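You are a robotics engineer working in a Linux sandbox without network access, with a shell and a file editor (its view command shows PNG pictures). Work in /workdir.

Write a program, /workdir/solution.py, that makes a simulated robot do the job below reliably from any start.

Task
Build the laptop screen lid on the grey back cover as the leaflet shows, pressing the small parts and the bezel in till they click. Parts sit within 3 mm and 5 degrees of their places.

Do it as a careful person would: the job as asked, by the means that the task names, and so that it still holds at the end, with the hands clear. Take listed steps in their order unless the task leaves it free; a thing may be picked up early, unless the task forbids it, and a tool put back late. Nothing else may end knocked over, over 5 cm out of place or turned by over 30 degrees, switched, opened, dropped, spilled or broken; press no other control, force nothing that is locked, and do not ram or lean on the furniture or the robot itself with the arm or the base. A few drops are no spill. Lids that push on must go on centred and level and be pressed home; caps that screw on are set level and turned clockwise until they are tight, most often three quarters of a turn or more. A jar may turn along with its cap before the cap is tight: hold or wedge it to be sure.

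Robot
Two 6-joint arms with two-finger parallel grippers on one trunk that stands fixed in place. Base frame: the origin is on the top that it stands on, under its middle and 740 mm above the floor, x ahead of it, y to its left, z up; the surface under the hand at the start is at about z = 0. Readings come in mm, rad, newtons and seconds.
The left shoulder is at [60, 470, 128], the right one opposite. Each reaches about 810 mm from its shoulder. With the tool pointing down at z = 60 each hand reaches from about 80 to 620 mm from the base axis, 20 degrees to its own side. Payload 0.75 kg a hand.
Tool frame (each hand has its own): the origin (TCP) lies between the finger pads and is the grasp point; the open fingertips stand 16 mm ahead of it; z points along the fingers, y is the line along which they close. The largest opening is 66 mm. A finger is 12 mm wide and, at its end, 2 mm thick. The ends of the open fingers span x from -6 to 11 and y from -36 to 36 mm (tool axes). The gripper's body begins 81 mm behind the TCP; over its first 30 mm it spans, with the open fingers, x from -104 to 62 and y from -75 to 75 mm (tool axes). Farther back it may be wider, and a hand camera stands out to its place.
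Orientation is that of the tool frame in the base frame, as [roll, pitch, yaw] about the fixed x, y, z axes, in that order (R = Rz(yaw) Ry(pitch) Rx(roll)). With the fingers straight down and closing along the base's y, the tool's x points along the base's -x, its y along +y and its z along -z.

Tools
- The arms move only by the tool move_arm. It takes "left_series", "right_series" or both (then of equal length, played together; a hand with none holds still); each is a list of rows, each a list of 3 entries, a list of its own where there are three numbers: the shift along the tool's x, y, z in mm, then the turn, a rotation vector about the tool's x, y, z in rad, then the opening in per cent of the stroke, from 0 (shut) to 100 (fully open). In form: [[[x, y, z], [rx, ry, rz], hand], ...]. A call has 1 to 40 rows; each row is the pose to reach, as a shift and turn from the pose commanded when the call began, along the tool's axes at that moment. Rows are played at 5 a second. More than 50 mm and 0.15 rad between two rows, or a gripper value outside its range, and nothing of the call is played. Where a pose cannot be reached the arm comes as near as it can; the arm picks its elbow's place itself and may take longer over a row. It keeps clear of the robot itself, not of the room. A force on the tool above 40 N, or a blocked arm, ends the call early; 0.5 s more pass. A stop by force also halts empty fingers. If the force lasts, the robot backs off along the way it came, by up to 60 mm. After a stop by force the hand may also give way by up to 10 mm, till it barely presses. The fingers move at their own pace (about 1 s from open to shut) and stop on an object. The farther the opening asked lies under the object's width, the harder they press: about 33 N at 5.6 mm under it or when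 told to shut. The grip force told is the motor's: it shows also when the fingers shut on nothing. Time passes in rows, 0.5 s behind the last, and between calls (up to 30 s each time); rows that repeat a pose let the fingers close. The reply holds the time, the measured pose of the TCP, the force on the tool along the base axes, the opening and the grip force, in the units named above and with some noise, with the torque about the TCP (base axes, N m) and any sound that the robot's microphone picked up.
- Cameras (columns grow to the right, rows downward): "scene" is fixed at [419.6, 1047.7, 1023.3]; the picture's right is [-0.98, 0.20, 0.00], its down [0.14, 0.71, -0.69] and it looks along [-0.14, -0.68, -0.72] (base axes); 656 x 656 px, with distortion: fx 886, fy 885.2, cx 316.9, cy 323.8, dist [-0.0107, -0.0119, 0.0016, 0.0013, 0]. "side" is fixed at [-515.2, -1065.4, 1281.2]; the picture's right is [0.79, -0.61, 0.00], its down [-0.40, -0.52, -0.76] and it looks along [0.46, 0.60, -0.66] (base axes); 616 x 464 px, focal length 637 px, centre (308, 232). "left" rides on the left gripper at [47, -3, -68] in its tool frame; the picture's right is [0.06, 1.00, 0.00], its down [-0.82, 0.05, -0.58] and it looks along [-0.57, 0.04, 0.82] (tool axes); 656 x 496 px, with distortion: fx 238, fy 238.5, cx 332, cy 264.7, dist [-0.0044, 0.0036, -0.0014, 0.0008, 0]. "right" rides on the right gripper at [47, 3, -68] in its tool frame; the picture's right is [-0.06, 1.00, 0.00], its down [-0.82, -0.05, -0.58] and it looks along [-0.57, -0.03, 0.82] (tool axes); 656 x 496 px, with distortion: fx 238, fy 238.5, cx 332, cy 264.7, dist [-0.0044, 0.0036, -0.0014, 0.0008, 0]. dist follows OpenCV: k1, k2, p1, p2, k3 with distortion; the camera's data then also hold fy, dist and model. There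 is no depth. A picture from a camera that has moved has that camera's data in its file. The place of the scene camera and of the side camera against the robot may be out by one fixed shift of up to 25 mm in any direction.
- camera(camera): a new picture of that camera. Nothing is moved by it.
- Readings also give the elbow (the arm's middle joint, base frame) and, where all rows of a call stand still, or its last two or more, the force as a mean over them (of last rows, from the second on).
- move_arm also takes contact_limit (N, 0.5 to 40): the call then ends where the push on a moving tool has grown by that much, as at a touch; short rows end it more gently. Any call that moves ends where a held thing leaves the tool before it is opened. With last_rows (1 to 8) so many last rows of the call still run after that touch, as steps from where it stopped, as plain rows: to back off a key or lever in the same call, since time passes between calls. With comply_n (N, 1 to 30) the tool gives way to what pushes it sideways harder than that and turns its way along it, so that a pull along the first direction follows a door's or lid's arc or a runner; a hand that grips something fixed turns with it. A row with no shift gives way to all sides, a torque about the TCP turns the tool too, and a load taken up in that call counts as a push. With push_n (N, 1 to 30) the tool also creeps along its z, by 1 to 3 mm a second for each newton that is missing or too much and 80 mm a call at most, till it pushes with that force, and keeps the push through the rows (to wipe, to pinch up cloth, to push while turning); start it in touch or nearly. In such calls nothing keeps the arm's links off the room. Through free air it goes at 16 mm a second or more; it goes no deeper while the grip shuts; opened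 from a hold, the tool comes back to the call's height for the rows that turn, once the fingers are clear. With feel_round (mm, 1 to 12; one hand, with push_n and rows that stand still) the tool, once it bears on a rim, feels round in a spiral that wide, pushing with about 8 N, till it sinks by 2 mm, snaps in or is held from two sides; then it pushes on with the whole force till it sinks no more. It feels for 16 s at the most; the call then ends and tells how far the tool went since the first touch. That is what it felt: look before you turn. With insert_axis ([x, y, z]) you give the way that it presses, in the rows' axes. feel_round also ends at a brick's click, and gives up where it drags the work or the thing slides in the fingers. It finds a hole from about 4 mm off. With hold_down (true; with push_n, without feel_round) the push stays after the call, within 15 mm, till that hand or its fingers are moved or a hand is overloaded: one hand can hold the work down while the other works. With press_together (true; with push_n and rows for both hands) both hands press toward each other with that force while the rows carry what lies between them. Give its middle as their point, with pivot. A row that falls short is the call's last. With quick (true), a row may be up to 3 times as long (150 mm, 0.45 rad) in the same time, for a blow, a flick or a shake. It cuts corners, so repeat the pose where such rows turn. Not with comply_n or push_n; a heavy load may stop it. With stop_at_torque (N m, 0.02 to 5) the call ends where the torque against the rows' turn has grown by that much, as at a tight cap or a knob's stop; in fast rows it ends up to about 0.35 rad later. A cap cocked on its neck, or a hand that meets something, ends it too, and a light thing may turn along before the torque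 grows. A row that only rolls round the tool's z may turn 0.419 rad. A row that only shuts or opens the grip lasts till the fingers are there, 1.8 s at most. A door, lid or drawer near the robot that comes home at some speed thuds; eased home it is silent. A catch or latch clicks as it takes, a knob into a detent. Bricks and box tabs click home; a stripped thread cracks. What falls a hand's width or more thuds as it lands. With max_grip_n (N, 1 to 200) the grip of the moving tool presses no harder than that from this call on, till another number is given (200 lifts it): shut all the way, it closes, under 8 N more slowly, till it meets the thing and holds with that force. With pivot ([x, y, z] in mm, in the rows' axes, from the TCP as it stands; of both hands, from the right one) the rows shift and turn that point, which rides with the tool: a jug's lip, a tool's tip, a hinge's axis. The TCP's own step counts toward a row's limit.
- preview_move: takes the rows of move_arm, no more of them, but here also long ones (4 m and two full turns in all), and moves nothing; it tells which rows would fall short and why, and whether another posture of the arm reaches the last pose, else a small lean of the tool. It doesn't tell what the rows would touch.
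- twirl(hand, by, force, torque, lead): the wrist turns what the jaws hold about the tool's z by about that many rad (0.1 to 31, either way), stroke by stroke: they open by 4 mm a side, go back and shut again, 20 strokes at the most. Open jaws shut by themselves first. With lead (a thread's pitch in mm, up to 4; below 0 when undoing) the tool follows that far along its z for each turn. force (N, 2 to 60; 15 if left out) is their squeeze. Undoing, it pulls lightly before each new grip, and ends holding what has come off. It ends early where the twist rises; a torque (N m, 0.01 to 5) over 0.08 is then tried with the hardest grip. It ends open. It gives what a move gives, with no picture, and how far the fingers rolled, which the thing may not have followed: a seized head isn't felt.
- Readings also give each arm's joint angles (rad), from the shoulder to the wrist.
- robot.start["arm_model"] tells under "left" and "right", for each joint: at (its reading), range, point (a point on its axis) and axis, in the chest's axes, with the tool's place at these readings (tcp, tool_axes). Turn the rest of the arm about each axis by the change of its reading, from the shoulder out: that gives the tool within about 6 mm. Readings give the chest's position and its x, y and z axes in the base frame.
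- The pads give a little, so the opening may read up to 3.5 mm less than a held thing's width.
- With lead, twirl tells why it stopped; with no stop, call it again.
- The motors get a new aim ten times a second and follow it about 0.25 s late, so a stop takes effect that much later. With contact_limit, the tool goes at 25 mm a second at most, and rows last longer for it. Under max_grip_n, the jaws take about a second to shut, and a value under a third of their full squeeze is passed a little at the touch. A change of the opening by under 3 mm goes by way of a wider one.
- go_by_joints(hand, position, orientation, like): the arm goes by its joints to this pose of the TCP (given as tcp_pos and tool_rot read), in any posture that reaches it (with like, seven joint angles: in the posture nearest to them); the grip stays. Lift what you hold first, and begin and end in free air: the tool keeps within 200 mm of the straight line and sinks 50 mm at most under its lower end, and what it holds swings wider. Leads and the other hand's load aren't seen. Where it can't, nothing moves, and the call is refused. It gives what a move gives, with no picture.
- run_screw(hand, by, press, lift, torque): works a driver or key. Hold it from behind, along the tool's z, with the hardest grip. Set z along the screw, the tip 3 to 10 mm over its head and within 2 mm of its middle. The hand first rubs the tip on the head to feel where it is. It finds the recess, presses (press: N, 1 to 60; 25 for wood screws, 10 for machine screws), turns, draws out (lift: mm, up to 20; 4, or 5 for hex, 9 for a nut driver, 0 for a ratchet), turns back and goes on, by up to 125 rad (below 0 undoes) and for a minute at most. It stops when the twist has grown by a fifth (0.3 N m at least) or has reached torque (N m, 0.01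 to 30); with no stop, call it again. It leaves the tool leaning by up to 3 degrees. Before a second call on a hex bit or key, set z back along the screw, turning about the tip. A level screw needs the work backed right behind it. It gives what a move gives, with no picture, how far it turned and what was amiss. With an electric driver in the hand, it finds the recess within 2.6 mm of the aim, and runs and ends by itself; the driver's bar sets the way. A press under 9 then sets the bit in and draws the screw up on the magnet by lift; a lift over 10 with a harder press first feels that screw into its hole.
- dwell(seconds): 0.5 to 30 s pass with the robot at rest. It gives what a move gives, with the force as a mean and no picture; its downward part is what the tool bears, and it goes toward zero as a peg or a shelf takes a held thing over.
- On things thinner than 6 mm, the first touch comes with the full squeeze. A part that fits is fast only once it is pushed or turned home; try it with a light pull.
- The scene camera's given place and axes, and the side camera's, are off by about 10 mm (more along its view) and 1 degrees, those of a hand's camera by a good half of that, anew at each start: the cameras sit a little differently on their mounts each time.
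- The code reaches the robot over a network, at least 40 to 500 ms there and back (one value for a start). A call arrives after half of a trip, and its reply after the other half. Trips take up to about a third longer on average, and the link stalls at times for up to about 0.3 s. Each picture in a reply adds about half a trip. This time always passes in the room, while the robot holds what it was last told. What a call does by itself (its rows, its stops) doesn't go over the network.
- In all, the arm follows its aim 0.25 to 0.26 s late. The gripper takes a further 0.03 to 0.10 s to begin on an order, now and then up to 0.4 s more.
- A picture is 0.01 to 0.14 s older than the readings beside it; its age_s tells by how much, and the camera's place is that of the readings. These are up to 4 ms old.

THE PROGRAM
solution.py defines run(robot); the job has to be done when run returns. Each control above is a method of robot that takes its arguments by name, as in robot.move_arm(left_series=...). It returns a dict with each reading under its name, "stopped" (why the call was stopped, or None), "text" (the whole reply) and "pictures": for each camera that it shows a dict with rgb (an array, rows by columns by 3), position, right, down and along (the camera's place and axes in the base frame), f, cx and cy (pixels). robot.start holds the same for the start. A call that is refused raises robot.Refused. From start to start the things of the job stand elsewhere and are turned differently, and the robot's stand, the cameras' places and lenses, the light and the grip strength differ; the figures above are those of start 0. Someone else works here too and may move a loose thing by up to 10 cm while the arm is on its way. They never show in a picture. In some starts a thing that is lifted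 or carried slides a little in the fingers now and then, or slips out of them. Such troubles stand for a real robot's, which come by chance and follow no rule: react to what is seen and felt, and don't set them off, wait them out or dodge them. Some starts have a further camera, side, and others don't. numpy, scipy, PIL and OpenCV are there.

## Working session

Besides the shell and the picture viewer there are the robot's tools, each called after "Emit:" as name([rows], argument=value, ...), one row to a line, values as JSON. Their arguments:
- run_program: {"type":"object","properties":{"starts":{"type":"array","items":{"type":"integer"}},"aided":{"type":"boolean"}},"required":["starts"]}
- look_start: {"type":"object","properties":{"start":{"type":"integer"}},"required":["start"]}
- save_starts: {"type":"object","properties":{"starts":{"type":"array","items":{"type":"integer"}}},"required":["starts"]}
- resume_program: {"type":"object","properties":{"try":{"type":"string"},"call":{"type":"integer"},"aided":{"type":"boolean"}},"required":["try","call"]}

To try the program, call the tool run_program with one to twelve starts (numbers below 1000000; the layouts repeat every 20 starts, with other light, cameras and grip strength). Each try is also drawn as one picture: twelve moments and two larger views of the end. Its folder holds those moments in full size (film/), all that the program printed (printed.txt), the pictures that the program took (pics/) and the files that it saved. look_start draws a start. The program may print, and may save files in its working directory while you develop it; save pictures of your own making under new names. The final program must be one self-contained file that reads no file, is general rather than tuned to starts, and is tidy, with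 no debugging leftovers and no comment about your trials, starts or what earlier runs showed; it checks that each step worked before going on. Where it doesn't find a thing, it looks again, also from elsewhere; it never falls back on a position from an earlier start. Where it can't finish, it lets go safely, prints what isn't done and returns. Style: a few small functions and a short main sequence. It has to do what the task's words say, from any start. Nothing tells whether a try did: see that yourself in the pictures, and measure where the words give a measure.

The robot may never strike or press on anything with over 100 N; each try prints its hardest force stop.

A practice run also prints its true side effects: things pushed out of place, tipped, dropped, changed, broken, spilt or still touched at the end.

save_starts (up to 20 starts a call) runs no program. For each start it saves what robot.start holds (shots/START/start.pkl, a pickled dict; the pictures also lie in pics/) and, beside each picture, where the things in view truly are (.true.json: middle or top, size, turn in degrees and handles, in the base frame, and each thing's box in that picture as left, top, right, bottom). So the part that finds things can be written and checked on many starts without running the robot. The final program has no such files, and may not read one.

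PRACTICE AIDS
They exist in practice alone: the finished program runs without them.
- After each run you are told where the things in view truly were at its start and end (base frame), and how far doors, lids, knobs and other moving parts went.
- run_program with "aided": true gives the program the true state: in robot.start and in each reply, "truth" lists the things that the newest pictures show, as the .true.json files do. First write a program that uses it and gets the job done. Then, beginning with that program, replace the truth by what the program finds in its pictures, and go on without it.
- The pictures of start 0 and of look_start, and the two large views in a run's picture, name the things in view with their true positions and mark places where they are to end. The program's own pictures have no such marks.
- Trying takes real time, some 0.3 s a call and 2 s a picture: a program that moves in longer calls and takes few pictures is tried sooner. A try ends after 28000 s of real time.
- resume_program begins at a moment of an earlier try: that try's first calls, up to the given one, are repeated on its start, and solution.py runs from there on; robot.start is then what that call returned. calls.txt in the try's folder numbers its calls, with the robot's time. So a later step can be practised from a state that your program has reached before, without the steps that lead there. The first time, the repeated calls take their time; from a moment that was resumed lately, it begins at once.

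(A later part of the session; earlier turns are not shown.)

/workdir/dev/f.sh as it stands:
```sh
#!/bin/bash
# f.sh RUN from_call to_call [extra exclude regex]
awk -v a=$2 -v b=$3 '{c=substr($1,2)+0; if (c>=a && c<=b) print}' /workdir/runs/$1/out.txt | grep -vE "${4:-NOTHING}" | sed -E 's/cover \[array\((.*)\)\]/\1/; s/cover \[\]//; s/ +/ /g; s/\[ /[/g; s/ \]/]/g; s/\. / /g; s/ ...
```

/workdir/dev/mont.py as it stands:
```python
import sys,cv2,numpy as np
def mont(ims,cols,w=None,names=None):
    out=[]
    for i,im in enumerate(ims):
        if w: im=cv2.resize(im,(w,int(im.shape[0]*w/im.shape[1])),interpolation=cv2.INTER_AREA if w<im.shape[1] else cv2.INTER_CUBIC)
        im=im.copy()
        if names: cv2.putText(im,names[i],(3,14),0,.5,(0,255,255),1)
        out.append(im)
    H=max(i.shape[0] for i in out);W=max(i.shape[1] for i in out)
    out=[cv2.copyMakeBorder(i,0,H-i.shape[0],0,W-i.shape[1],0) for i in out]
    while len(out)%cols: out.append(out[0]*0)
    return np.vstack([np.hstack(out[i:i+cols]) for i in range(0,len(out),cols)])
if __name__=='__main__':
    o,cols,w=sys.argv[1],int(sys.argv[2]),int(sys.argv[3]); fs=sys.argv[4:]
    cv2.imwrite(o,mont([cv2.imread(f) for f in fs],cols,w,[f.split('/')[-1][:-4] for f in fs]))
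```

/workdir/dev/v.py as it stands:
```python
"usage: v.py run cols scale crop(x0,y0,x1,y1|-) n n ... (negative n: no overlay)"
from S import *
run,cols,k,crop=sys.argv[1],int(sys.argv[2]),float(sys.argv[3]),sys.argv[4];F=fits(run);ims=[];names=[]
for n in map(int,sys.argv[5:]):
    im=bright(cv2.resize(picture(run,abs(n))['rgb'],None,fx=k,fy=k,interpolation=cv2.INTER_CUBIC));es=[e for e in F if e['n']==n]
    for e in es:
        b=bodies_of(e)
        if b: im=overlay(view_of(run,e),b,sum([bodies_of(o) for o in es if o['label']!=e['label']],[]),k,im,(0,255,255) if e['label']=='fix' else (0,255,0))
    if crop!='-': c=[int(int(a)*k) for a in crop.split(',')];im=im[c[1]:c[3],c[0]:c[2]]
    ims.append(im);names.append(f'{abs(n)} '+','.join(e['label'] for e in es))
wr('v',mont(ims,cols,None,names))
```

Emit:
run_program(starts=[0,1,2,4,5,7,9,10,11,12,13,15], aided=true)

```text
start 0: the program ran to its end; ended at 1697 s after 959 calls; force stops 0; side effects: none; picture: runs/017_start0/film.png
truly, at the start (base frame, mm): new display panel middle [352.0, 73.0, 25.0], turned 7.0 degrees; left lid hinge middle [387.0, 324.0, 5.0], turned -4.0 degrees; hinge cap middle [130.0, 186.0, 4.0], turned -77.0 degrees; copper aerial middle [143.0, 117.0, 3.0], turned 63.0 degrees; white wire clip middle [258.0, -132.0, 3.0], turned -44.0 degrees; right lid hinge middle [518.0, -50.0, 5.0], turned 0.0 degrees; hinge cap middle [353.0, -167.0, 4.0], turned -88.0 degrees; copper aerial middle [169.0, -87.0, 3.0], turned -110.0 degrees; white wire clip middle [227.0, 137.0, 3.0], turned 168.0 degrees; green webcam board middle [363.0, 474.0, 3.0], turned 136.0 degrees; pink microphone middle [162.0, -187.0, 3.0], turned -168.0 degrees; gold lid catch middle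 [212.0, -172.0, 3.0], turned 37.0 degrees; new black bezel middle [375.0, -306.0, 17.0], turned 1.0 degrees; red bumper middle [141.0, 331.0, 4.0], turned -64.0 degrees; red bumper middle [489.0, -171.0, 4.0], turned -65.0 degrees; grey back cover middle [363.0, 50.0, 11.0], turned -90.0 degrees
truly, at the end (base frame, mm): new display panel middle [366.0, 49.0, 23.0], turned -90.0 degrees; left lid hinge middle [310.0, 166.0, 14.0], turned -91.0 degrees; hinge cap middle [253.0, 142.0, 16.0], turned -90.0 degrees; copper aerial middle [453.0, -36.0, 12.0], turned 89.0 degrees; white wire clip middle [273.0, -4.0, 12.0], turned -90.0 degrees; right lid hinge middle [307.0, -65.0, 14.0], turned -90.0 degrees; hinge cap middle [251.0, -61.0, 16.0], turned 90.0 degrees; copper aerial middle [455.0, 134.0, 12.0], turned 90.0 degrees; green webcam board middle [454.0, 49.0, 12.0], turned 89.0 degrees; new black bezel middle [363.0, 50.0, 14.0], turned -91.0 degrees; red bumper middle [141.0, 331.0, 4.0], turned -64.0 degrees; red bumper middle [489.0, -171.0, 4.0], turned -65.0 degrees; thumb nut middle [388.0, 782.0, 63.0], turned -90.0 degrees; red brace middle [388.0, 850.0, 52.0], turned -90.0 degrees; drive caddy middle [388.0, 850.0, 43.0], turned -90.0 degrees; blue air duct middle [411.0, 850.0, 27.0], turned -90.0 degrees
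the right arm was stopped: stopped in row 40 (right hand): the held thing left the tool; the commanded pose is now the measured one
the bezel could not be lined up
the bezel did not click
the right arm was stopped: stopped in row 2 (right hand): the held thing left the tool; the commanded pose is now the measured one
the left arm was stopped: stopped in row 5 (left hand): the held thing left the tool; the commanded pose is now the measured one
the fingers did not get down beside the bezel
the fingers did not get down beside the bezel
the cap did not click
the cap did not click
the cap is not in the fingers as it should be
the cap is not in the fingers as it should be
the fingers did not get down beside the cap
the cap is not where it was seen
the cap is not in the fingers as it should be
the cap is not in the fingers as it should be
the fingers did not get down beside the cap
the fingers did not get down beside the cap
the cap is not where it was seen
the cap is not where it was seen
not fitted: cap, bumper, bumper

start 1: the program ran to its end; ended at 2364 s after 1324 calls; force stops 0; side effects: none; picture: runs/017_start1/film.png
truly, at the start (base frame, mm): new display panel middle [312.0, 199.0, 26.0], turned 104.0 degrees; left lid hinge middle [518.0, 51.0, 5.0], turned -180.0 degrees; hinge cap middle [90.0, 27.0, 4.0], turned -48.0 degrees; copper aerial middle [182.0, -108.0, 3.0], turned -94.0 degrees; white wire clip middle [201.0, -33.0, 3.0], turned 65.0 degrees; right lid hinge middle [396.0, -496.0, 5.0], turned -178.0 degrees; hinge cap middle [109.0, -193.0, 4.0], turned 139.0 degrees; copper aerial middle [524.0, -282.0, 3.0], turned -80.0 degrees; white wire clip middle [142.0, 61.0, 3.0], turned -39.0 degrees; green webcam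 board middle [486.0, 215.0, 3.0], turned 42.0 degrees; pink microphone middle [150.0, -342.0, 3.0], turned 122.0 degrees; gold lid catch middle [195.0, -198.0, 3.0], turned -16.0 degrees; new black bezel middle [378.0, -415.0, 17.0], turned 0.0 degrees; red bumper middle [392.0, 425.0, 4.0], turned 2.0 degrees; red bumper middle [424.0, -386.0, 4.0], turned 148.0 degrees; grey back cover middle [363.0, -50.0, 11.0], turned -90.0 degrees
truly, at the end (base frame, mm): new display panel middle [366.0, -50.0, 23.0], turned -90.0 degrees; left lid hinge middle [309.0, 65.0, 14.0], turned -90.0 degrees; hinge cap middle [253.0, 62.0, 16.0], turned -90.0 degrees; copper aerial middle [455.0, -136.0, 12.0], turned 90.0 degrees; white wire clip middle [275.0, 5.0, 12.0], turned 90.0 degrees; right lid hinge middle [309.0, -166.0, 14.0], turned -90.0 degrees; hinge cap middle [253.0, -162.0, 16.0], turned 90.0 degrees; copper aerial middle [455.0, 34.0, 12.0], turned -90.0 degrees; white wire clip middle [274.0, -105.0, 12.0], turned -90.0 degrees; green webcam board middle [455.0, -51.0, 12.0], turned -90.0 degrees; gold lid catch middle [455.0, -97.0, 12.0], turned 90.0 degrees; new black bezel middle [363.0, -50.0, 14.0], turned -90.0 degrees; red bumper middle [459.0, 49.0, 22.0], turned 94.0 degrees; red bumper middle [453.0, -177.0, 18.0], turned 89.0 degrees; drive caddy middle [388.0, 750.0, 43.0], turned -90.0 degrees; blue air duct middle [411.0, 750.0, 27.0], turned -90.0 degrees
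the right arm was stopped: stopped in row 15 (right hand): the held thing left the tool; the commanded pose is now the measured one
the left arm was stopped: out of reach
the bumper did not click
the bumper does not go into its seat
the bumper is not in the fingers as it should be
the bumper is not where it was seen
the bumper is not where it was seen
the bumper is not where it was seen
no bumper was found
the bumper is not where it was seen
the bumper is not where it was seen
no bumper was found
the bumper is not where it was seen
the bumper is not where it was seen
not fitted: bumper

start 2: the program ran to its end; ended at 2094 s after 1043 calls; force stops 0; side effects: none; picture: runs/017_start2/film.png
truly, at the start (base frame, mm): new display panel middle [264.0, 301.0, 23.0], turned 108.0 degrees; left lid hinge middle [517.0, 90.0, 5.0], turned 180.0 degrees; hinge cap middle [197.0, -195.0, 4.0], turned 159.0 degrees; copper aerial middle [373.0, 145.0, 3.0], turned -170.0 degrees; white wire clip middle [146.0, 67.0, 3.0], turned -79.0 degrees; right lid hinge middle [518.0, -150.0, 5.0], turned 0.0 degrees; hinge cap middle [398.0, -287.0, 4.0], turned 15.0 degrees; copper aerial middle [327.0, -278.0, 3.0], turned 7.0 degrees; white wire clip middle [116.0, -206.0, 3.0], turned 63.0 degrees; green webcam board middle [83.0, -13.0, 3.0], turned 32.0 degrees; pink microphone middle [61.0, -120.0, 3.0], turned -20.0 degrees; gold lid catch middle [233.0, -242.0, 3.0], turned 40.0 degrees; new black bezel middle [376.0, -417.0, 17.0], turned 1.0 degrees; red bumper middle [222.0, -95.0, 4.0], turned 87.0 degrees; red bumper middle [393.0, -445.0, 4.0], turned -54.0 degrees; grey back cover middle [363.0, -50.0, 11.0], turned -90.0 degrees
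truly, at the end (base frame, mm): new display panel middle [367.0, 552.0, 11.0], turned -180.0 degrees; left lid hinge middle [309.0, 66.0, 14.0], turned -90.0 degrees; hinge cap middle [197.0, -195.0, 4.0], turned 159.0 degrees; copper aerial middle [482.0, 37.0, 3.0], turned 92.0 degrees; white wire clip middle [146.0, 67.0, 3.0], turned -79.0 degrees; right lid hinge middle [309.0, -166.0, 14.0], turned -91.0 degrees; hinge cap middle [398.0, -287.0, 4.0], turned 15.0 degrees; copper aerial middle [455.0, -134.0, 12.0], turned -89.0 degrees; white wire clip middle [116.0, -206.0, 3.0], turned 63.0 degrees; green webcam board middle [83.0, -13.0, 3.0], turned 32.0 degrees; pink microphone middle [61.0, -120.0, 3.0], turned -20.0 degrees; gold lid catch middle [233.0, -242.0, 3.0], turned 40.0 degrees; new black bezel middle [431.0, -474.0, 14.0], turned 0.0 degrees; red bumper middle [222.0, -95.0, 4.0], turned 87.0 degrees; red bumper middle [393.0, -445.0, 4.0], turned -54.0 degrees; open computer case middle [388.0, 750.0, 32.0], turned -90.0 degrees
the right arm was stopped: stopped in row 9 (right hand): the held thing left the tool; the commanded pose is now the measured one
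the aerial did not click
the fingers did not get down beside the aerial
the aerial is not in the fingers as it should be
the fingers did not get down beside the aerial
the aerial is not where it was seen
no aerial was found
no aerial was found
no aerial was found
no aerial was found
no aerial was found
no aerial was found
no aerial was found
no aerial was found
no aerial was found
not fitted: aerial, microphone, webcam, catch, clip, clip, panel, bezel, cap, cap, bumper, bumper

start 4: the program ran to its end; ended at 1475 s after 760 calls; force stops 1, the hardest at 40 N; side effects: none; picture: runs/017_start4/film.png
truly, at the start (base frame, mm): new display panel middle [290.0, 145.0, 25.0], turned -21.0 degrees; left lid hinge middle [468.0, 101.0, 5.0], turned -180.0 degrees; hinge cap middle [164.0, -45.0, 4.0], turned 70.0 degrees; copper aerial middle [390.0, 225.0, 3.0], turned -54.0 degrees; white wire clip middle [109.0, -111.0, 3.0], turned 18.0 degrees; right lid hinge middle [468.0, -100.0, 5.0], turned 0.0 degrees; hinge cap middle [103.0, 58.0, 4.0], turned -81.0 degrees; copper aerial middle [238.0, -237.0, 3.0], turned 16.0 degrees; white wire clip middle [462.0, -329.0, 3.0], turned -81.0 degrees; green webcam board middle [89.0, 198.0, 3.0], turned -107.0 degrees; pink microphone middle [156.0, -237.0, 3.0], turned -96.0 degrees; gold lid catch middle [361.0, -345.0, 3.0], turned 25.0 degrees; new black bezel middle [328.0, -365.0, 17.0], turned 0.0 degrees; red bumper middle [487.0, 235.0, 4.0], turned 23.0 degrees; red bumper middle [320.0, -247.0, 4.0], turned 121.0 degrees; grey back cover middle [313.0, 0.0, 11.0], turned -90.0 degrees
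truly, at the end (base frame, mm): new display panel middle [303.0, 532.0, 11.0], turned -60.0 degrees; left lid hinge middle [259.0, 116.0, 14.0], turned -90.0 degrees; hinge cap middle [164.0, -45.0, 4.0], turned 70.0 degrees; copper aerial middle [405.0, 86.0, 12.0], turned -90.0 degrees; white wire clip middle [225.0, -55.0, 12.0], turned -89.0 degrees; right lid hinge middle [259.0, -115.0, 14.0], turned -90.0 degrees; hinge cap middle [103.0, 58.0, 4.0], turned -81.0 degrees; copper aerial middle [405.0, -84.0, 12.0], turned -91.0 degrees; white wire clip middle [462.0, -329.0, 3.0], turned -81.0 degrees; green webcam board middle [405.0, 1.0, 12.0], turned 90.0 degrees; pink microphone middle [405.0, 47.0, 12.0], turned 90.0 degrees; gold lid catch middle [405.0, -45.0, 12.0], turned -90.0 degrees; new black bezel middle [383.0, -419.0, 14.0], turned 0.0 degrees; red bumper middle [487.0, 235.0, 4.0], turned 23.0 degrees; red bumper middle [320.0, -247.0, 4.0], turned 121.0 degrees; thumb nut middle [338.0, 732.0, 63.0], turned -90.0 degrees
no clip was found
the clip is not in the fingers as it should be
the clip is not in the fingers as it should be
the clip is not where it was seen
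no clip was found
the right arm was stopped: stopped in row 3 (right hand): the force on the tool passed its limit at 40 N (the readings are from after the stop); the commanded pose is now the measured one
the clip is not where it was seen
no clip was found
no clip was found
not fitted: clip, panel, bezel, cap, cap, bumper, bumper

start 5: the program ran to its end; ended at 798 s after 413 calls; force stops 0; side effects: none; picture: runs/017_start5/film.png
truly, at the start (base frame, mm): new display panel middle [360.0, 388.0, 22.0], turned 171.0 degrees; left lid hinge middle [468.0, 51.0, 5.0], turned -180.0 degrees; hinge cap middle [134.0, 17.0, 4.0], turned 146.0 degrees; copper aerial middle [192.0, 222.0, 3.0], turned -72.0 degrees; white wire clip middle [170.0, -171.0, 3.0], turned 33.0 degrees; right lid hinge middle [523.0, -368.0, 5.0], turned -97.0 degrees; hinge cap middle [233.0, -249.0, 4.0], turned 41.0 degrees; copper aerial middle [182.0, -270.0, 3.0], turned 77.0 degrees; white wire clip middle [351.0, -264.0, 3.0], turned 142.0 degrees; green webcam board middle [263.0, 179.0, 3.0], turned -43.0 degrees; pink microphone middle [335.0, -365.0, 3.0], turned -87.0 degrees; gold lid catch middle [460.0, -194.0, 3.0], turned 77.0 degrees; new black bezel middle [328.0, -415.0, 17.0], turned 0.0 degrees; red bumper middle [86.0, -17.0, 4.0], turned -33.0 degrees; red bumper middle [419.0, -274.0, 4.0], turned 73.0 degrees; grey back cover middle [313.0, -50.0, 11.0], turned -90.0 degrees
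truly, at the end (base frame, mm): new display panel middle [360.0, 388.0, 22.0], turned 171.0 degrees; left lid hinge middle [259.0, 66.0, 14.0], turned -90.0 degrees; hinge cap middle [134.0, 17.0, 4.0], turned 146.0 degrees; copper aerial middle [405.0, 36.0, 12.0], turned 91.0 degrees; white wire clip middle [170.0, -171.0, 3.0], turned 33.0 degrees; right lid hinge middle [259.0, -165.0, 14.0], turned -90.0 degrees; hinge cap middle [233.0, -249.0, 4.0], turned 41.0 degrees; copper aerial middle [405.0, -134.0, 12.0], turned -91.0 degrees; white wire clip middle [351.0, -264.0, 3.0], turned 142.0 degrees; green webcam board middle [405.0, -49.0, 12.0], turned 91.0 degrees; pink microphone middle [405.0, -4.0, 14.0], turned 129.0 degrees; gold lid catch middle [460.0, -194.0, 3.0], turned 77.0 degrees; new black bezel middle [349.0, -518.0, 11.0], turned 0.0 degrees; red bumper middle [86.0, -17.0, 4.0], turned -33.0 degrees; red bumper middle [419.0, -274.0, 4.0], turned 73.0 degrees; thumb nut middle [338.0, 682.0, 63.0], turned -90.0 degrees
the webcam did not click
the fingers did not get down beside the webcam
the fingers did not get down beside the webcam
the fingers did not get down beside the webcam
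the fingers did not get down beside the webcam
the fingers did not get down beside the webcam
the fingers did not get down beside the webcam
the fingers did not get down beside the webcam
the fingers did not get down beside the webcam
not fitted: webcam, catch, clip, clip, panel, bezel, cap, cap, bumper, bumper

start 7: the program ran to its end; ended at 1185 s after 670 calls; force stops 0; side effects: none; picture: runs/017_start7/film.png
truly, at the start (base frame, mm): new display panel middle [319.0, -16.0, 25.0], turned -19.0 degrees; left lid hinge middle [518.0, 51.0, 5.0], turned -180.0 degrees; hinge cap middle [432.0, 149.0, 4.0], turned 154.0 degrees; copper aerial middle [382.0, 161.0, 3.0], turned 157.0 degrees; white wire clip middle [544.0, 233.0, 3.0], turned 124.0 degrees; right lid hinge middle [518.0, -150.0, 5.0], turned 0.0 degrees; hinge cap middle [251.0, -279.0, 4.0], turned -150.0 degrees; copper aerial middle [340.0, -255.0, 3.0], turned -74.0 degrees; white wire clip middle [332.0, -356.0, 3.0], turned 18.0 degrees; green webcam board middle [239.0, 148.0, 3.0], turned -14.0 degrees; pink microphone middle [334.0, -471.0, 3.0], turned 24.0 degrees; gold lid catch middle [407.0, -279.0, 3.0], turned -148.0 degrees; new black bezel middle [378.0, -415.0, 17.0], turned 0.0 degrees; red bumper middle [390.0, -400.0, 4.0], turned -38.0 degrees; grey back cover middle [363.0, -50.0, 11.0], turned -90.0 degrees; screen lid leaflet middle [649.0, -50.0, 133.0], turned -90.0 degrees
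truly, at the end (base frame, mm): new display panel middle [367.0, -51.0, 23.0], turned -90.0 degrees; left lid hinge middle [309.0, 65.0, 14.0], turned -90.0 degrees; hinge cap middle [253.0, 61.0, 16.0], turned 90.0 degrees; white wire clip middle [275.0, -106.0, 12.0], turned 91.0 degrees; right lid hinge middle [309.0, -166.0, 14.0], turned -90.0 degrees; hinge cap middle [253.0, -163.0, 16.0], turned 90.0 degrees; copper aerial middle [455.0, -135.0, 12.0], turned -90.0 degrees; white wire clip middle [274.0, 4.0, 12.0], turned -90.0 degrees; green webcam board middle [455.0, -50.0, 12.0], turned -90.0 degrees; pink microphone middle [455.0, -4.0, 12.0], turned 99.0 degrees; gold lid catch middle [455.0, -96.0, 12.0], turned 90.0 degrees; new black bezel middle [363.0, -50.0, 14.0], turned -90.0 degrees; red bumper middle [453.0, 76.0, 18.0], turned -90.0 degrees; red bumper middle [454.0, -176.0, 18.0], turned -90.0 degrees
the bezel did not click
the bezel did not click

start 9: the program ran to its end; ended at 1227 s after 629 calls; force stops 0; side effects: none; picture: runs/017_start9/film.png
truly, at the start (base frame, mm): new display panel middle [235.0, 320.0, 21.0], turned -5.0 degrees; left lid hinge middle [518.0, 100.0, 5.0], turned -180.0 degrees; hinge cap middle [188.0, -125.0, 4.0], turned -58.0 degrees; copper aerial middle [491.0, 257.0, 3.0], turned -73.0 degrees; white wire clip middle [408.0, 277.0, 3.0], turned 135.0 degrees; right lid hinge middle [281.0, -189.0, 5.0], turned -90.0 degrees; hinge cap middle [204.0, 31.0, 4.0], turned 168.0 degrees; copper aerial middle [518.0, -322.0, 3.0], turned 67.0 degrees; white wire clip middle [515.0, -236.0, 3.0], turned 88.0 degrees; green webcam board middle [192.0, 136.0, 3.0], turned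 17.0 degrees; pink microphone middle [155.0, -169.0, 3.0], turned 89.0 degrees; gold lid catch middle [423.0, -192.0, 3.0], turned -79.0 degrees; new black bezel middle [342.0, -389.0, 14.0], turned 1.0 degrees; red bumper middle [200.0, -56.0, 4.0], turned 165.0 degrees; grey back cover middle [363.0, 0.0, 11.0], turned -90.0 degrees; screen lid leaflet middle [649.0, 0.0, 133.0], turned -90.0 degrees
truly, at the end (base frame, mm): new display panel middle [366.0, -1.0, 23.0], turned -90.0 degrees; left lid hinge middle [308.0, 115.0, 14.0], turned -90.0 degrees; hinge cap middle [253.0, -113.0, 16.0], turned -89.0 degrees; copper aerial middle [454.0, 85.0, 12.0], turned -89.0 degrees; right lid hinge middle [309.0, -116.0, 14.0], turned -89.0 degrees; hinge cap middle [252.0, 111.0, 16.0], turned 90.0 degrees; copper aerial middle [455.0, -85.0, 12.0], turned 90.0 degrees; green webcam board middle [454.0, 0.0, 12.0], turned -89.0 degrees; new black bezel middle [363.0, 0.0, 14.0], turned -90.0 degrees; red bumper middle [453.0, 126.0, 18.0], turned -92.0 degrees; red bumper middle [454.0, -126.0, 18.0], turned 91.0 degrees; thumb nut middle [388.0, 732.0, 63.0], turned -90.0 degrees; red brace middle [388.0, 800.0, 52.0], turned -90.0 degrees; drive caddy middle [388.0, 800.0, 43.0], turned -90.0 degrees; blue air duct middle [411.0, 800.0, 27.0], turned -90.0 degrees; open computer case middle [388.0, 800.0, 32.0], turned -90.0 degrees
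the right hinge is not where it was seen
the bumper did not click

start 10: the program ran to its end; ended at 1165 s after 626 calls; force stops 0; side effects: none; picture: runs/017_start10/film.png
truly, at the start (base frame, mm): new display panel middle [321.0, 162.0, 26.0], turned 127.0 degrees; left lid hinge middle [518.0, 151.0, 5.0], turned -180.0 degrees; hinge cap middle [169.0, 69.0, 4.0], turned 61.0 degrees; copper aerial middle [156.0, 181.0, 3.0], turned 165.0 degrees; white wire clip middle [528.0, 368.0, 3.0], turned 163.0 degrees; right lid hinge middle [518.0, -50.0, 5.0], turned 0.0 degrees; hinge cap middle [146.0, 7.0, 4.0], turned -10.0 degrees; copper aerial middle [416.0, -272.0, 3.0], turned 137.0 degrees; white wire clip middle [211.0, 88.0, 3.0], turned -135.0 degrees; green webcam board middle [188.0, 282.0, 3.0], turned 178.0 degrees; pink microphone middle [296.0, -145.0, 3.0], turned -104.0 degrees; gold lid catch middle [206.0, -129.0, 3.0], turned -169.0 degrees; new black bezel middle [378.0, -315.0, 17.0], turned 0.0 degrees; red bumper middle [83.0, 91.0, 4.0], turned -104.0 degrees; red bumper middle [180.0, -98.0, 4.0], turned -66.0 degrees; grey back cover middle [363.0, 50.0, 11.0], turned -90.0 degrees
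truly, at the end (base frame, mm): new display panel middle [367.0, 49.0, 23.0], turned -90.0 degrees; left lid hinge middle [309.0, 165.0, 14.0], turned -90.0 degrees; hinge cap middle [253.0, 162.0, 16.0], turned -90.0 degrees; copper aerial middle [454.0, 135.0, 12.0], turned 91.0 degrees; right lid hinge middle [309.0, -66.0, 14.0], turned -90.0 degrees; hinge cap middle [253.0, -62.0, 16.0], turned -90.0 degrees; copper aerial middle [455.0, -35.0, 12.0], turned -90.0 degrees; green webcam board middle [455.0, 50.0, 12.0], turned 91.0 degrees; new black bezel middle [363.0, 50.0, 14.0], turned -90.0 degrees; red bumper middle [453.0, 176.0, 18.0], turned 92.0 degrees; red bumper middle [454.0, -76.0, 18.0], turned 90.0 degrees; thumb nut middle [388.0, 782.0, 63.0], turned -90.0 degrees; red brace middle [388.0, 850.0, 52.0], turned -90.0 degrees; drive caddy middle [388.0, 850.0, 43.0], turned -90.0 degrees; blue air duct middle [410.0, 850.0, 27.0], turned -90.0 degrees; open computer case middle [388.0, 850.0, 32.0], turned -90.0 degrees
the bezel did not click
the bezel is not in the fingers as it should be

start 11: the program ran to its end; ended at 1104 s after 642 calls; force stops 0; side effects: none; picture: runs/017_start11/film.png
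truly, at the start (base frame, mm): new display panel middle [330.0, 192.0, 26.0], turned -43.0 degrees; left lid hinge middle [468.0, 150.0, 5.0], turned -180.0 degrees; hinge cap middle [93.0, 39.0, 4.0], turned -150.0 degrees; copper aerial middle [315.0, 337.0, 3.0], turned -50.0 degrees; right lid hinge middle [468.0, -50.0, 5.0], turned 0.0 degrees; hinge cap middle [303.0, -155.0, 4.0], turned -122.0 degrees; copper aerial middle [441.0, -215.0, 3.0], turned -119.0 degrees; white wire clip middle [264.0, -179.0, 3.0], turned -46.0 degrees; green webcam board middle [80.0, 182.0, 3.0], turned -20.0 degrees; pink microphone middle [412.0, -158.0, 3.0], turned 12.0 degrees; gold lid catch middle [117.0, -213.0, 3.0], turned -79.0 degrees; new black bezel middle [328.0, -315.0, 17.0], turned 0.0 degrees; red bumper middle [147.0, -50.0, 4.0], turned 107.0 degrees; red bumper middle [202.0, -194.0, 4.0], turned 80.0 degrees; grey back cover middle [313.0, 50.0, 11.0], turned -90.0 degrees; screen lid leaflet middle [601.0, 33.0, 133.0], turned -90.0 degrees
truly, at the end (base frame, mm): new display panel middle [317.0, 49.0, 23.0], turned -90.0 degrees; left lid hinge middle [259.0, 165.0, 14.0], turned -91.0 degrees; hinge cap middle [203.0, 162.0, 16.0], turned 91.0 degrees; copper aerial middle [405.0, 134.0, 12.0], turned -90.0 degrees; right lid hinge middle [259.0, -66.0, 14.0], turned -90.0 degrees; hinge cap middle [203.0, -62.0, 16.0], turned 90.0 degrees; copper aerial middle [405.0, -36.0, 12.0], turned 89.0 degrees; white wire clip middle [224.0, -5.0, 12.0], turned -91.0 degrees; green webcam board middle [405.0, 49.0, 12.0], turned -90.0 degrees; pink microphone middle [405.0, 95.0, 12.0], turned 91.0 degrees; new black bezel middle [313.0, 50.0,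 14.0], turned -90.0 degrees; red bumper middle [403.0, 176.0, 18.0], turned 90.0 degrees; red bumper middle [404.0, -76.0, 18.0], turned -90.0 degrees
the bezel did not click

start 12: the program ran to its end; ended at 1150 s after 624 calls; force stops 0; side effects: none; picture: runs/017_start12/film.png
truly, at the start (base frame, mm): new display panel middle [321.0, 421.0, 24.0], turned 140.0 degrees; left lid hinge middle [141.0, 69.0, 5.0], turned -152.0 degrees; hinge cap middle [393.0, 225.0, 4.0], turned -178.0 degrees; copper aerial middle [295.0, 210.0, 3.0], turned 111.0 degrees; white wire clip middle [389.0, 327.0, 3.0], turned -139.0 degrees; right lid hinge middle [518.0, -100.0, 5.0], turned 0.0 degrees; hinge cap middle [404.0, -288.0, 4.0], turned 80.0 degrees; copper aerial middle [147.0, -87.0, 3.0], turned -112.0 degrees; white wire clip middle [193.0, -69.0, 3.0], turned -25.0 degrees; green webcam board middle [533.0, 273.0, 3.0], turned -100.0 degrees; pink microphone middle [355.0, -296.0, 3.0], turned -18.0 degrees; gold lid catch middle [315.0, -231.0, 3.0], turned 161.0 degrees; new black bezel middle [378.0, -365.0, 17.0], turned 0.0 degrees; red bumper middle [245.0, 178.0, 4.0], turned -149.0 degrees; red bumper middle [346.0, -219.0, 4.0], turned 40.0 degrees; grey back cover middle [363.0, 0.0, 11.0], turned -90.0 degrees
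truly, at the end (base frame, mm): new display panel middle [367.0, 0.0, 23.0], turned -90.0 degrees; left lid hinge middle [309.0, 115.0, 14.0], turned -90.0 degrees; hinge cap middle [253.0, 112.0, 16.0], turned 90.0 degrees; copper aerial middle [454.0, 85.0, 12.0], turned 90.0 degrees; right lid hinge middle [309.0, -116.0, 14.0], turned -90.0 degrees; hinge cap middle [253.0, -113.0, 16.0], turned -90.0 degrees; copper aerial middle [455.0, -85.0, 12.0], turned 89.0 degrees; white wire clip middle [274.0, 55.0, 12.0], turned 90.0 degrees; pink microphone middle [454.0, 46.0, 12.0], turned 91.0 degrees; gold lid catch middle [455.0, -46.0, 12.0], turned 90.0 degrees; new black bezel middle [363.0, 0.0, 14.0], turned -90.0 degrees; red bumper middle [453.0, 126.0, 18.0], turned 90.0 degrees; red bumper middle [454.0, -126.0, 18.0], turned -90.0 degrees; thumb nut middle [388.0, 732.0, 63.0], turned -90.0 degrees; red brace middle [388.0, 800.0, 52.0], turned -90.0 degrees; drive caddy middle [388.0, 800.0, 43.0], turned -90.0 degrees
the lid does not show as it should

start 13: the program ran to its end; ended at 1134 s after 509 calls; force stops 0; side effects: none; picture: runs/017_start13/film.png
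truly, at the start (base frame, mm): new display panel middle [326.0, -20.0, 25.0], turned 43.0 degrees; left lid hinge middle [468.0, 51.0, 5.0], turned -180.0 degrees; hinge cap middle [490.0, 319.0, 4.0], turned 136.0 degrees; copper aerial middle [323.0, 175.0, 3.0], turned 149.0 degrees; white wire clip middle [366.0, 244.0, 3.0], turned -83.0 degrees; right lid hinge middle [468.0, -150.0, 5.0], turned 0.0 degrees; hinge cap middle [278.0, -263.0, 4.0], turned -62.0 degrees; copper aerial middle [522.0, -313.0, 3.0], turned 117.0 degrees; white wire clip middle [418.0, -237.0, 3.0], turned -156.0 degrees; green webcam board middle [423.0, 182.0, 3.0], turned -176.0 degrees; pink microphone middle [137.0, -145.0, 3.0], turned -177.0 degrees; gold lid catch middle [338.0, -440.0, 3.0], turned -89.0 degrees; new black bezel middle [328.0, -423.0, 17.0], turned 0.0 degrees; red bumper middle [83.0, 22.0, 4.0], turned 94.0 degrees; red bumper middle [435.0, -279.0, 4.0], turned 168.0 degrees; grey back cover middle [313.0, -50.0, 11.0], turned -90.0 degrees
truly, at the end (base frame, mm): new display panel middle [316.0, -50.0, 23.0], turned -90.0 degrees; left lid hinge middle [258.0, 66.0, 14.0], turned -90.0 degrees; hinge cap middle [202.0, 62.0, 16.0], turned 91.0 degrees; copper aerial middle [405.0, -134.0, 12.0], turned -90.0 degrees; right lid hinge middle [259.0, -165.0, 14.0], turned -89.0 degrees; hinge cap middle [203.0, -162.0, 16.0], turned -90.0 degrees; copper aerial middle [404.0, 36.0, 12.0], turned 90.0 degrees; green webcam board middle [405.0, -49.0, 12.0], turned 91.0 degrees; new black bezel middle [313.0, -49.0, 14.0], turned -90.0 degrees; red bumper middle [403.0, 77.0, 18.0], turned -90.0 degrees; red bumper middle [404.0, -175.0, 18.0],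 turned 91.0 degrees; thumb nut middle [338.0, 682.0, 63.0], turned -90.0 degrees; red brace middle [338.0, 750.0, 52.0], turned -90.0 degrees; drive caddy middle [338.0, 750.0, 43.0], turned -90.0 degrees; blue air duct middle [361.0, 750.0, 27.0], turned -90.0 degrees; open computer case middle [338.0, 750.0, 32.0], turned -90.0 degrees

start 15: the program ran to its end; ended at 1060 s after 539 calls; force stops 0; side effects: mini computer leaflet was pushed out of place; picture: runs/017_start15/film.png
truly, at the start (base frame, mm): new display panel middle [247.0, 241.0, 23.0], turned -125.0 degrees; left lid hinge middle [518.0, 1.0, 5.0], turned -180.0 degrees; hinge cap middle [278.0, 122.0, 4.0], turned -90.0 degrees; copper aerial middle [417.0, 152.0, 3.0], turned 85.0 degrees; white wire clip middle [483.0, 100.0, 3.0], turned 42.0 degrees; right lid hinge middle [581.0, -386.0, 5.0], turned 87.0 degrees; hinge cap middle [133.0, -115.0, 4.0], turned 161.0 degrees; copper aerial middle [489.0, -466.0, 3.0], turned 63.0 degrees; white wire clip middle [385.0, -291.0, 3.0], turned 12.0 degrees; green webcam board middle [122.0, 167.0, 3.0], turned -104.0 degrees; pink microphone middle [373.0, -541.0, 3.0], turned -68.0 degrees; gold lid catch middle [109.0, -214.0, 3.0], turned 101.0 degrees; new black bezel middle [378.0, -478.0, 14.0], turned -1.0 degrees; red bumper middle [343.0, -420.0, 4.0], turned -59.0 degrees; grey back cover middle [363.0, -100.0, 11.0], turned -90.0 degrees; screen lid leaflet middle [649.0, -100.0, 133.0], turned -90.0 degrees
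truly, at the end (base frame, mm): new display panel middle [388.0, 496.0, 11.0], turned 179.0 degrees; left lid hinge middle [309.0, 16.0, 14.0], turned -90.0 degrees; hinge cap middle [278.0, 123.0, 4.0], turned -90.0 degrees; copper aerial middle [417.0, 152.0, 3.0], turned 85.0 degrees; white wire clip middle [483.0, 100.0, 3.0], turned 42.0 degrees; right lid hinge middle [309.0, -215.0, 14.0], turned -90.0 degrees; hinge cap middle [133.0, -115.0, 4.0], turned 161.0 degrees; copper aerial middle [489.0, -466.0, 3.0], turned 63.0 degrees; white wire clip middle [385.0, -291.0, 3.0], turned 12.0 degrees; green webcam board middle [122.0, 167.0, 3.0], turned -104.0 degrees; pink microphone middle [373.0, -541.0, 3.0], turned -68.0 degrees; gold lid catch middle [109.0, -214.0, 3.0], turned 101.0 degrees; new black bezel middle [356.0, -477.0, 10.0], turned 90.0 degrees; red bumper middle [254.0, 186.0, 4.0], turned -130.0 degrees; red bumper middle [343.0, -420.0, 4.0], turned -59.0 degrees; open computer case middle [388.0, 700.0, 32.0], turned -90.0 degrees
the left arm was stopped: stopped in row 9 (left hand): the held thing left the tool; the commanded pose is now the measured one
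no right hinge was found
the right hinge does not sit in its seat
the right hinge is not in the fingers as it should be
the right hinge could not be lined up
the right hinge did not click
the lid does not show as it should
the right hinge did not click
the right hinge could not be lined up
not fitted: right hinge, aerial, aerial, microphone, webcam, catch, clip, clip, panel, bezel, cap, cap, bumper, bumper
```

```bash
cd /workdir; grep -n "=====\|PRINT" runs/017_start5/out.txt | cut -c1-80 | head -12; a=$(grep "===== microphone" runs/017_start5/out.txt | sed 's/\[//; s/ .*//'); dev/f.sh 017_start5 $a $((a+75)) "loose|fix|travel|large"
```

```text
141:[60 141s] ===== left hinge
171:[84 215s] ===== right hinge
211:[120 277s] ===== aerial
244:[148 324s] ===== aerial
277:[179 376s] ===== microphone
321:[219 464s] ===== webcam
372:[265 549s] PRINT the webcam did not click
382:[281 571s] PRINT the fingers did not get down beside the webcam
398:[300 600s] PRINT the fingers did not get down beside the webcam
408:[317 627s] PRINT the fingers did not get down beside the webcam
424:[336 656s] PRINT the fingers did not get down beside the webcam
446:[358 708s] PRINT the fingers did not get down beside the webcam
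[179] TRUE aerial [92 -85 9 0 0 -1] tilt 0 [9.0, 16.0] est-true [0.1 0.3 1.3] 
[179] ===== microphone
[179] == move microphone right 0.2 grasp [-0 -0.5 3.3 0 10 90] from [334.3 -361.4 -0.2 -0 -0 174.1] to [418.3 -4.3 9 0 0 177.8]
[181] see bezel 181 0.79/224 [-5.9 -0.7 0.7 -0.3 -0.5 -0.3] [35.6 -466.8 6.8 -0.3 -4 89.4]
[181] see microphone 181 0.82/32 [0 -0 -0 0 0 0] [21 -315.1 -0.1 0 0 2.2]
[181] == move microphone right 0.2 grasp [-0 -0.5 3.3 0 10 90] from [334.3 -362.5 -0.1 0 0 -0] to [418.3 -4.3 9 0 0 177.8]
[183] see bezel 183 0.64/227 [-0.6 -0.7 -0.9 -0 -0.2 0.4] [35 -467.6 5.9 -0.5 -4 89.8]
[183] see microphone 183 0.90/27 [0 0.1 -0 -0 -0 2] [21 -315.5 -0 0 0 -178.5]
[183] == move microphone right 0.2 grasp [-0 -0.5 3.3 0 10 90] from [334.2 -363 -0 0 0 179.3] to [418.3 -4.3 9 0 0 177.8]
[185] see bezel 185 0.81/204 [0 0.7 -0.1 0 -0.1 -0] [35 -466.9 5.9 -0.6 -4 89.7]
[185] see microphone 185 0.85/25 [0 -0 -0 0 -0 0.1] [21 -314.7 -0.1 0 -0 2.1]
[190] see microphone 190 0.87/35 [0.3 0.2 -0 0 0 0.6] [21.3 -314.5 -0.1 0 -0 2.6]
[191] at grasp [0.9 0.5 0.3 0.1 -0.4 0.4] bias [1.4 0.4 0.5 -1 -1.6 1.7]
[192] width 7.8
[194] see microphone 194 0.71/10 [0.1 0.3 -0.1 0 0 0] [21.9 -313.9 27.2 0 -0.1 2.6]
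[194] TRUE microphone [22 -315 28 0 0 3] tilt 0 [28.0, 34.0] est-true [-0.1 1.1 -0.8] 
[196] see microphone 196 0.59/8 [-0 -0.1 -0 -0 -0 0] [90.1 46.1 30 0.2 -0.1 -179.9]
[196] see microphone 196 0.59/8 [-0 -0.1 -0 -0 -0 0] [90.1 46.1 30 0.2 -0.1 -179.9]
[196] TRUE microphone [90 47 30 0 0 180] tilt 1 [30.0, 37.0] est-true [0.1 -0.9 -0] 
[201] miss [-1.1 -0.3 -4.4 0.1 0.4 0.1]
[201] TRUE microphone [93 47 15 0 0 180] tilt 0 [15.0, 22.0] est-true [-0.5 -0.5 -0.1] 
[202] press 0 [1 0.1 1.6 -0 -0.3 -0.2] [0.6, 0.1, 1.4] 7.8
[203] TOUCH microphone [0.5 -0.2 1.8 -0.1 -0.2 -0.1]
[203] TRUE microphone [92 47 11 0 0 180] tilt 0 [11.0, 18.0] est-true [-0.1 -1.1 -0.2] [1., 1]
[204] press 3 [0.4 -0.4 0.9 -0.2 -0.2 -0.1] [-0.9, -3.2, 8.8] 7.8
[205] press 6 [0.4 -0.3 0.6 -0.3 -0.1 -0.1] [-3.6, -4.4, 14.6] 7.8
[216] poke [91.4 46.1 15] 0 [1.6 1.6 2.7 0.5 -0.4 0.3] [0.1, -1.1, 3.1]
[217] TEXT heard: snap
[217] poke [91.4 46.1 15] 3 [1.7 2.2 1.6 0.4 -0.3 0.2] [-1.0, -1.9, 7.5]
[219] TRUE microphone [91 46 9 0 0 180] tilt 0 [9.0, 16.0] est-true [0.9 -0 1.1] 
[219] ===== webcam
[219] == move webcam left 1.4 grasp [-0 1 4 0 20 -90] from [283.4 182.6 -0.1 0 -0 45.3] to [416.6 -50.4 9 0 0 177.8]
[222] see panel 222 0.94/149 [-1.2 -4.2 3.1 0.2 0.1 -0] [45.5 430.3 17.4 0.7 -6.3 -98.6]
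[222] see webcam 222 0.71/94 [0 0 0 -0 -0 -0.2] [-49.5 229.3 0.2 -0 -0 47.2]
[224] see webcam 224 0.72/129 [-0.1 -0.1 -0 0 0 0] [-49.6 229.3 0.1 0 -0 47.2]
[225] at grasp [-0.5 -0.6 0.1 -0.2 0.1 0.2] bias [0.5 1.6 0.8 -1.3 0.6 1]
[226] width 7.8
[228] see webcam 228 0.85/104 [-0.1 0.2 0 0 0 -0] [-48.6 228.6 28 -0.3 -0.4 47.1]
[228] TRUE webcam [-49 229 28 0 0 47] tilt 0 [28.0, 35.0] est-true [0.4 -0.4 0] 
[230] see webcam 230 0.64/78 [-0.1 0.1 -0.1 -0 -0.1 -0.3] [92.4 1.4 31.5 -0.3 -0 179.3]
[230] TRUE webcam [93 2 31 0 0 179] tilt 1 [31.0, 38.0] est-true [-0.6 -0.6 0.5] 
[233] miss [-0.6 0.5 -4.8 -0.1 0.4 0]
[233] TRUE webcam [92 0 15 0 0 180] tilt 1 [15.0, 21.0] est-true [0.1 -0.5 0.3] 
[234] press 0 [0.7 -0.4 1.5 0.4 -0.1 -0.2] [-1.3, 3.4, 4.0] 7.8
[235] TOUCH webcam [0.2 0.2 1.8 0.3 -0.3 -0]
[235] TRUE webcam [92 0 9 0 0 180] tilt 1 [9.0, 16.0] est-true [-0.4 0.2 1.8] 
[236] TEXT heard: pop
[236] press 3 [0.4 -0.7 1.8 0.1 -0.3 0] [-3.3, 4.6, 8.7] 7.8
[237] TEXT heard: snap
[237] press 6 [0.3 -0.6 1.7 0.2 -0.1 0.1] [-0.8, 2.8, 15.6] 7.8
[238] TEXT heard: pop
[245] TEXT heard: snap
[245] poke [91.4 0 15.1] 0 [1 1.5 1.5 0.2 -0.7 0.2] [-3.7, -4.2, 4.7]
[247] TRUE webcam [92 0 9 0 0 -179] tilt 0 [9.0, 16.0] est-true [-0.2 -0.7 1.9] [1., 0]
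[251] poke [91.4 -13.5 15.1] 0 [-0.4 -0.2 0.2 -0.7 0.1 0.1] [-2.9, -3.6, 2.8]
[252] poke [91.4 -13.5 15.1] 3 [-0.4 -0.2 -0.1 -0.8 0.2 0.1] [-4.3, -4.1, 7.5]
[253] poke [91.4 -13.5 15.1] 6 [-0.1 0.1 -0.3 -0.8 0.2 0.1] [-1.6, -0.5, 14.7]
[254] poke [91.4 -13.5 15.1] 10 [-0.1 0.3 -0.5 -0.6 0 0.1] [1.5, 0.4, 22.6]
```

```bash
cd /workdir && grep -h "heard" runs/01[57]_*/out.txt | sed 's/.*heard/heard/' | cut -c1-60| sort | uniq -c; sed -n 228,250p runs/017_start5/calls.txt | cut -c1-150; ls runs/017_start5/pics | awk -F_ '$1>=225 && $1<=290' | grep png | tr '\n' ' '; dev/f.sh 017_start5 254 282 "loose|fix|travel|large"
```

```text
     24 heard: pop
      1 heard: pop, pop
    216 heard: snap
      2 heard: snap, snap
228 482.5 s camera
229 488.9 s move_arm
230 489.0 s camera
231 491.4 s move_arm
232 492.6 s move_arm
233 492.7 s camera
234 495.1 s move_arm
235 495.2 s camera
236 497.6 s move_arm
237 499.6 s move_arm
238 500.6 s move_arm
239 501.9 s move_arm
240 504.2 s move_arm
241 508.7 s move_arm
242 513.0 s move_arm
243 513.0 s camera
244 514.6 s move_arm
245 516.6 s move_arm
246 517.6 s move_arm
247 519.6 s move_arm
248 521.8 s move_arm
249 521.9 s camera
250 523.3 s move_arm
226_right.png 228_right.png 233_right.png 236_right.png 243_right.png 256_left.png 258_left.png 262_left.png 265_left.png 268_left.png 270_left.png 278_right.png 285_right.png [254] poke [91.4 -13.5 15.1] 10 [-0.1 0.3 -0.5 -0.6 0 0.1] [1.5, 0.4, 22.6]
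[256] TRUE webcam [92 0 9 0 0 -179] tilt 0 [9.0, 16.0] est-true [-0.2 -0.7 1.9] [1., 0]
[260] poke [91.4 13.5 15.1] 0 [-0.2 0.5 0.3 -0.7 -0.3 0.1] [-2.5, -2.8, 3.1]
[261] poke [91.4 13.5 15.1] 3 [-0.1 0.7 0 -0.8 -0.2 0.1] [-1.7, 0.1, 8.0]
[262] poke [91.4 13.5 15.1] 6 [0.2 0.7 -0.3 -1.1 -0.1 0.2] [0.9, 0.1, 16.3]
[263] poke [91.4 13.5 15.1] 10 [0.2 0.9 -0.7 -1 0 0.1] [0.0, -0.9, 23.2]
[265] TRUE webcam [92 0 9 0 0 -179] tilt 0 [9.0, 16.0] est-true [-0.2 -0.7 1.9] [1., 0]
[265] PRINT the webcam did not click
[265] == move webcam right 2.9 grasp [0 0 2.6 0 0 90] from [416.9 -51.1 10.9 0 0.1 177.9] to [416.6 -50.4 9 0 0 -2.2]
[267] see bezel 267 0.75/285 [0.6 -0.5 1.7 -0.4 -0.3 0] [35.6 -467.3 7.6 -0.9 -3.7 89.8]
[267] see webcam 267 0.55/105 [7.9 0.3 -0 -0 -0 1.8] [99.9 1.6 9.3 -0 -0 0.1]
[272] see webcam 272 0.30/51 [0.2 0.1 -0.1 0 0 0.2] [99.9 1.6 9.3 -0 -0 0.1]
[278] at grasp [0.2 -1.2 -5 -0.8 0.7 -0.1] bias [-1.3 12.2 4.9 -1.5 -7.5 0.6]
[281] PRINT the fingers did not get down beside the webcam
[282] == move webcam right 3.1 grasp [0 0 2.6 0 0 -90] from [425.1 -49.1 9.3 -0 -0 -2.1] to [416.6 -50.4 9 0 0 -2.2]
```

```bash
cd /workdir && cat dev/S.py | head -60; python3 dev/v.py 017_start5 3 1.0 100,100,560,496 -213 -230 -233 -235 -243 -249; awk '$4=="camera" && $1>205 && $1<225' runs/017_start5/calls.txt
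```

```text
import glob,pickle,json,sys,time,os
for _f in sorted(glob.glob('/workdir/src/*.py')): exec(compile(open(_f).read(),_f,'exec'))
sys.path.insert(0,'/workdir/dev')
from mont import mont
np.set_printoptions(suppress=True,precision=1,linewidth=200)
def show(d): return np.array2string(np.r_[d[:3], np.degrees(d[3:])], precision=1)
def showp(T): return show(np.r_[T[:3, 3], Rotation.from_matrix(T[:3, :3]).as_euler('xyz')])
def wr(n,im): cv2.imwrite(f'/workdir/view/{n}.png',np.ascontiguousarray(im[:,:,::-1]))
def rundir(r): return glob.glob(f'/workdir/runs/{r}')[0]
def picture(run,n):
    cams=[int(l.split()[0]) for l in open(rundir(run)+'/calls.txt') if l.strip().endswith('camera')]
    fs=sorted((f for f in glob.glob(f'{rundir(run)}/pics/*.png') if not os.path.basename(f).startswith('000')),key=lambda f:int(os.path.basename(f).split('_')[0]))
    assert len(fs)<=len(cams),(len(fs),len(cams))
    f=fs[cams.index(n)]; p=json.load(open(f[:-4]+'.json')); p['rgb']=cv2.imread(f)[:,:,::-1].copy(); return p
def fits(run):
    out=[];f=open(rundir(run)+'/fits.pkl','rb')
    while True:
        try: out.append(pickle.load(f))
        except EOFError: return out
def view_of(run,e):
    v=View(picture(run,e['n']),e['camera']); v.free=cv2.imdecode(e['free'],0); v.n=e['n']; return v
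def bodies_of(e): return [(SHAPES[k],T) for k,T in e['bodies'] if k in SHAPES]
def overlay(v,bodies,others=(),k=2,im=None,col=(0,255,0)):
    P,D,W,w,_=visible_edges(v,bodies,others)
    if im is None: im=cv2.resize(v.rgb,None,fx=k,fy=k,interpolation=cv2.INTER_CUBIC)
    if not len(P): return im
    u,n,_=v.edge_normals(P,D)
    o,st=edge_candidates(v,u,n,W,3);j=(st*np.exp(-o*o/4)).argmax(1)
    for i,a in enumerate(u):
        p=(a*k+(k-1)/2); good=st[i,j[i]]*np.exp(-.5*(o[i,j[i]]/1.2)**2)>.3
        if 0<=p[0]<im.shape[1]-1 and 0<=p[1]<im.shape[0]-1: im[int(round(p[1])),int(round(p[0]))]=col if good else (255,0,0)
    return im
def bright(im,g=.7): return (255*(im/255.)**g).astype('u1')
210 451.0 s camera
222 473.9 s camera
224 477.2 s cameraTraceback (most recent call last):
  File "/workdir/dev/v.py", line 5, in <module>
    im=bright(cv2.resize(picture(run,abs(n))['rgb'],None,fx=k,fy=k,interpolation=cv2.INTER_CUBIC));es=[e for e in F if e['n']==n]
                         ~~~~~~~^^^^^^^^^^^^
  File "/workdir/dev/S.py", line 14, in picture
    f=fs[cams.index(n)]; p=json.load(open(f[:-4]+'.json')); p['rgb']=cv2.imread(f)[:,:,::-1].copy(); return p
         ~~~~~~~~~~^^^
ValueError: 213 is not in list
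```

```bash
cd /workdir && python3 dev/v.py 017_start5 3 1.0 100,100,560,496 -210 -230 -233 -235 -243 -249
```

```text
(no output)
```

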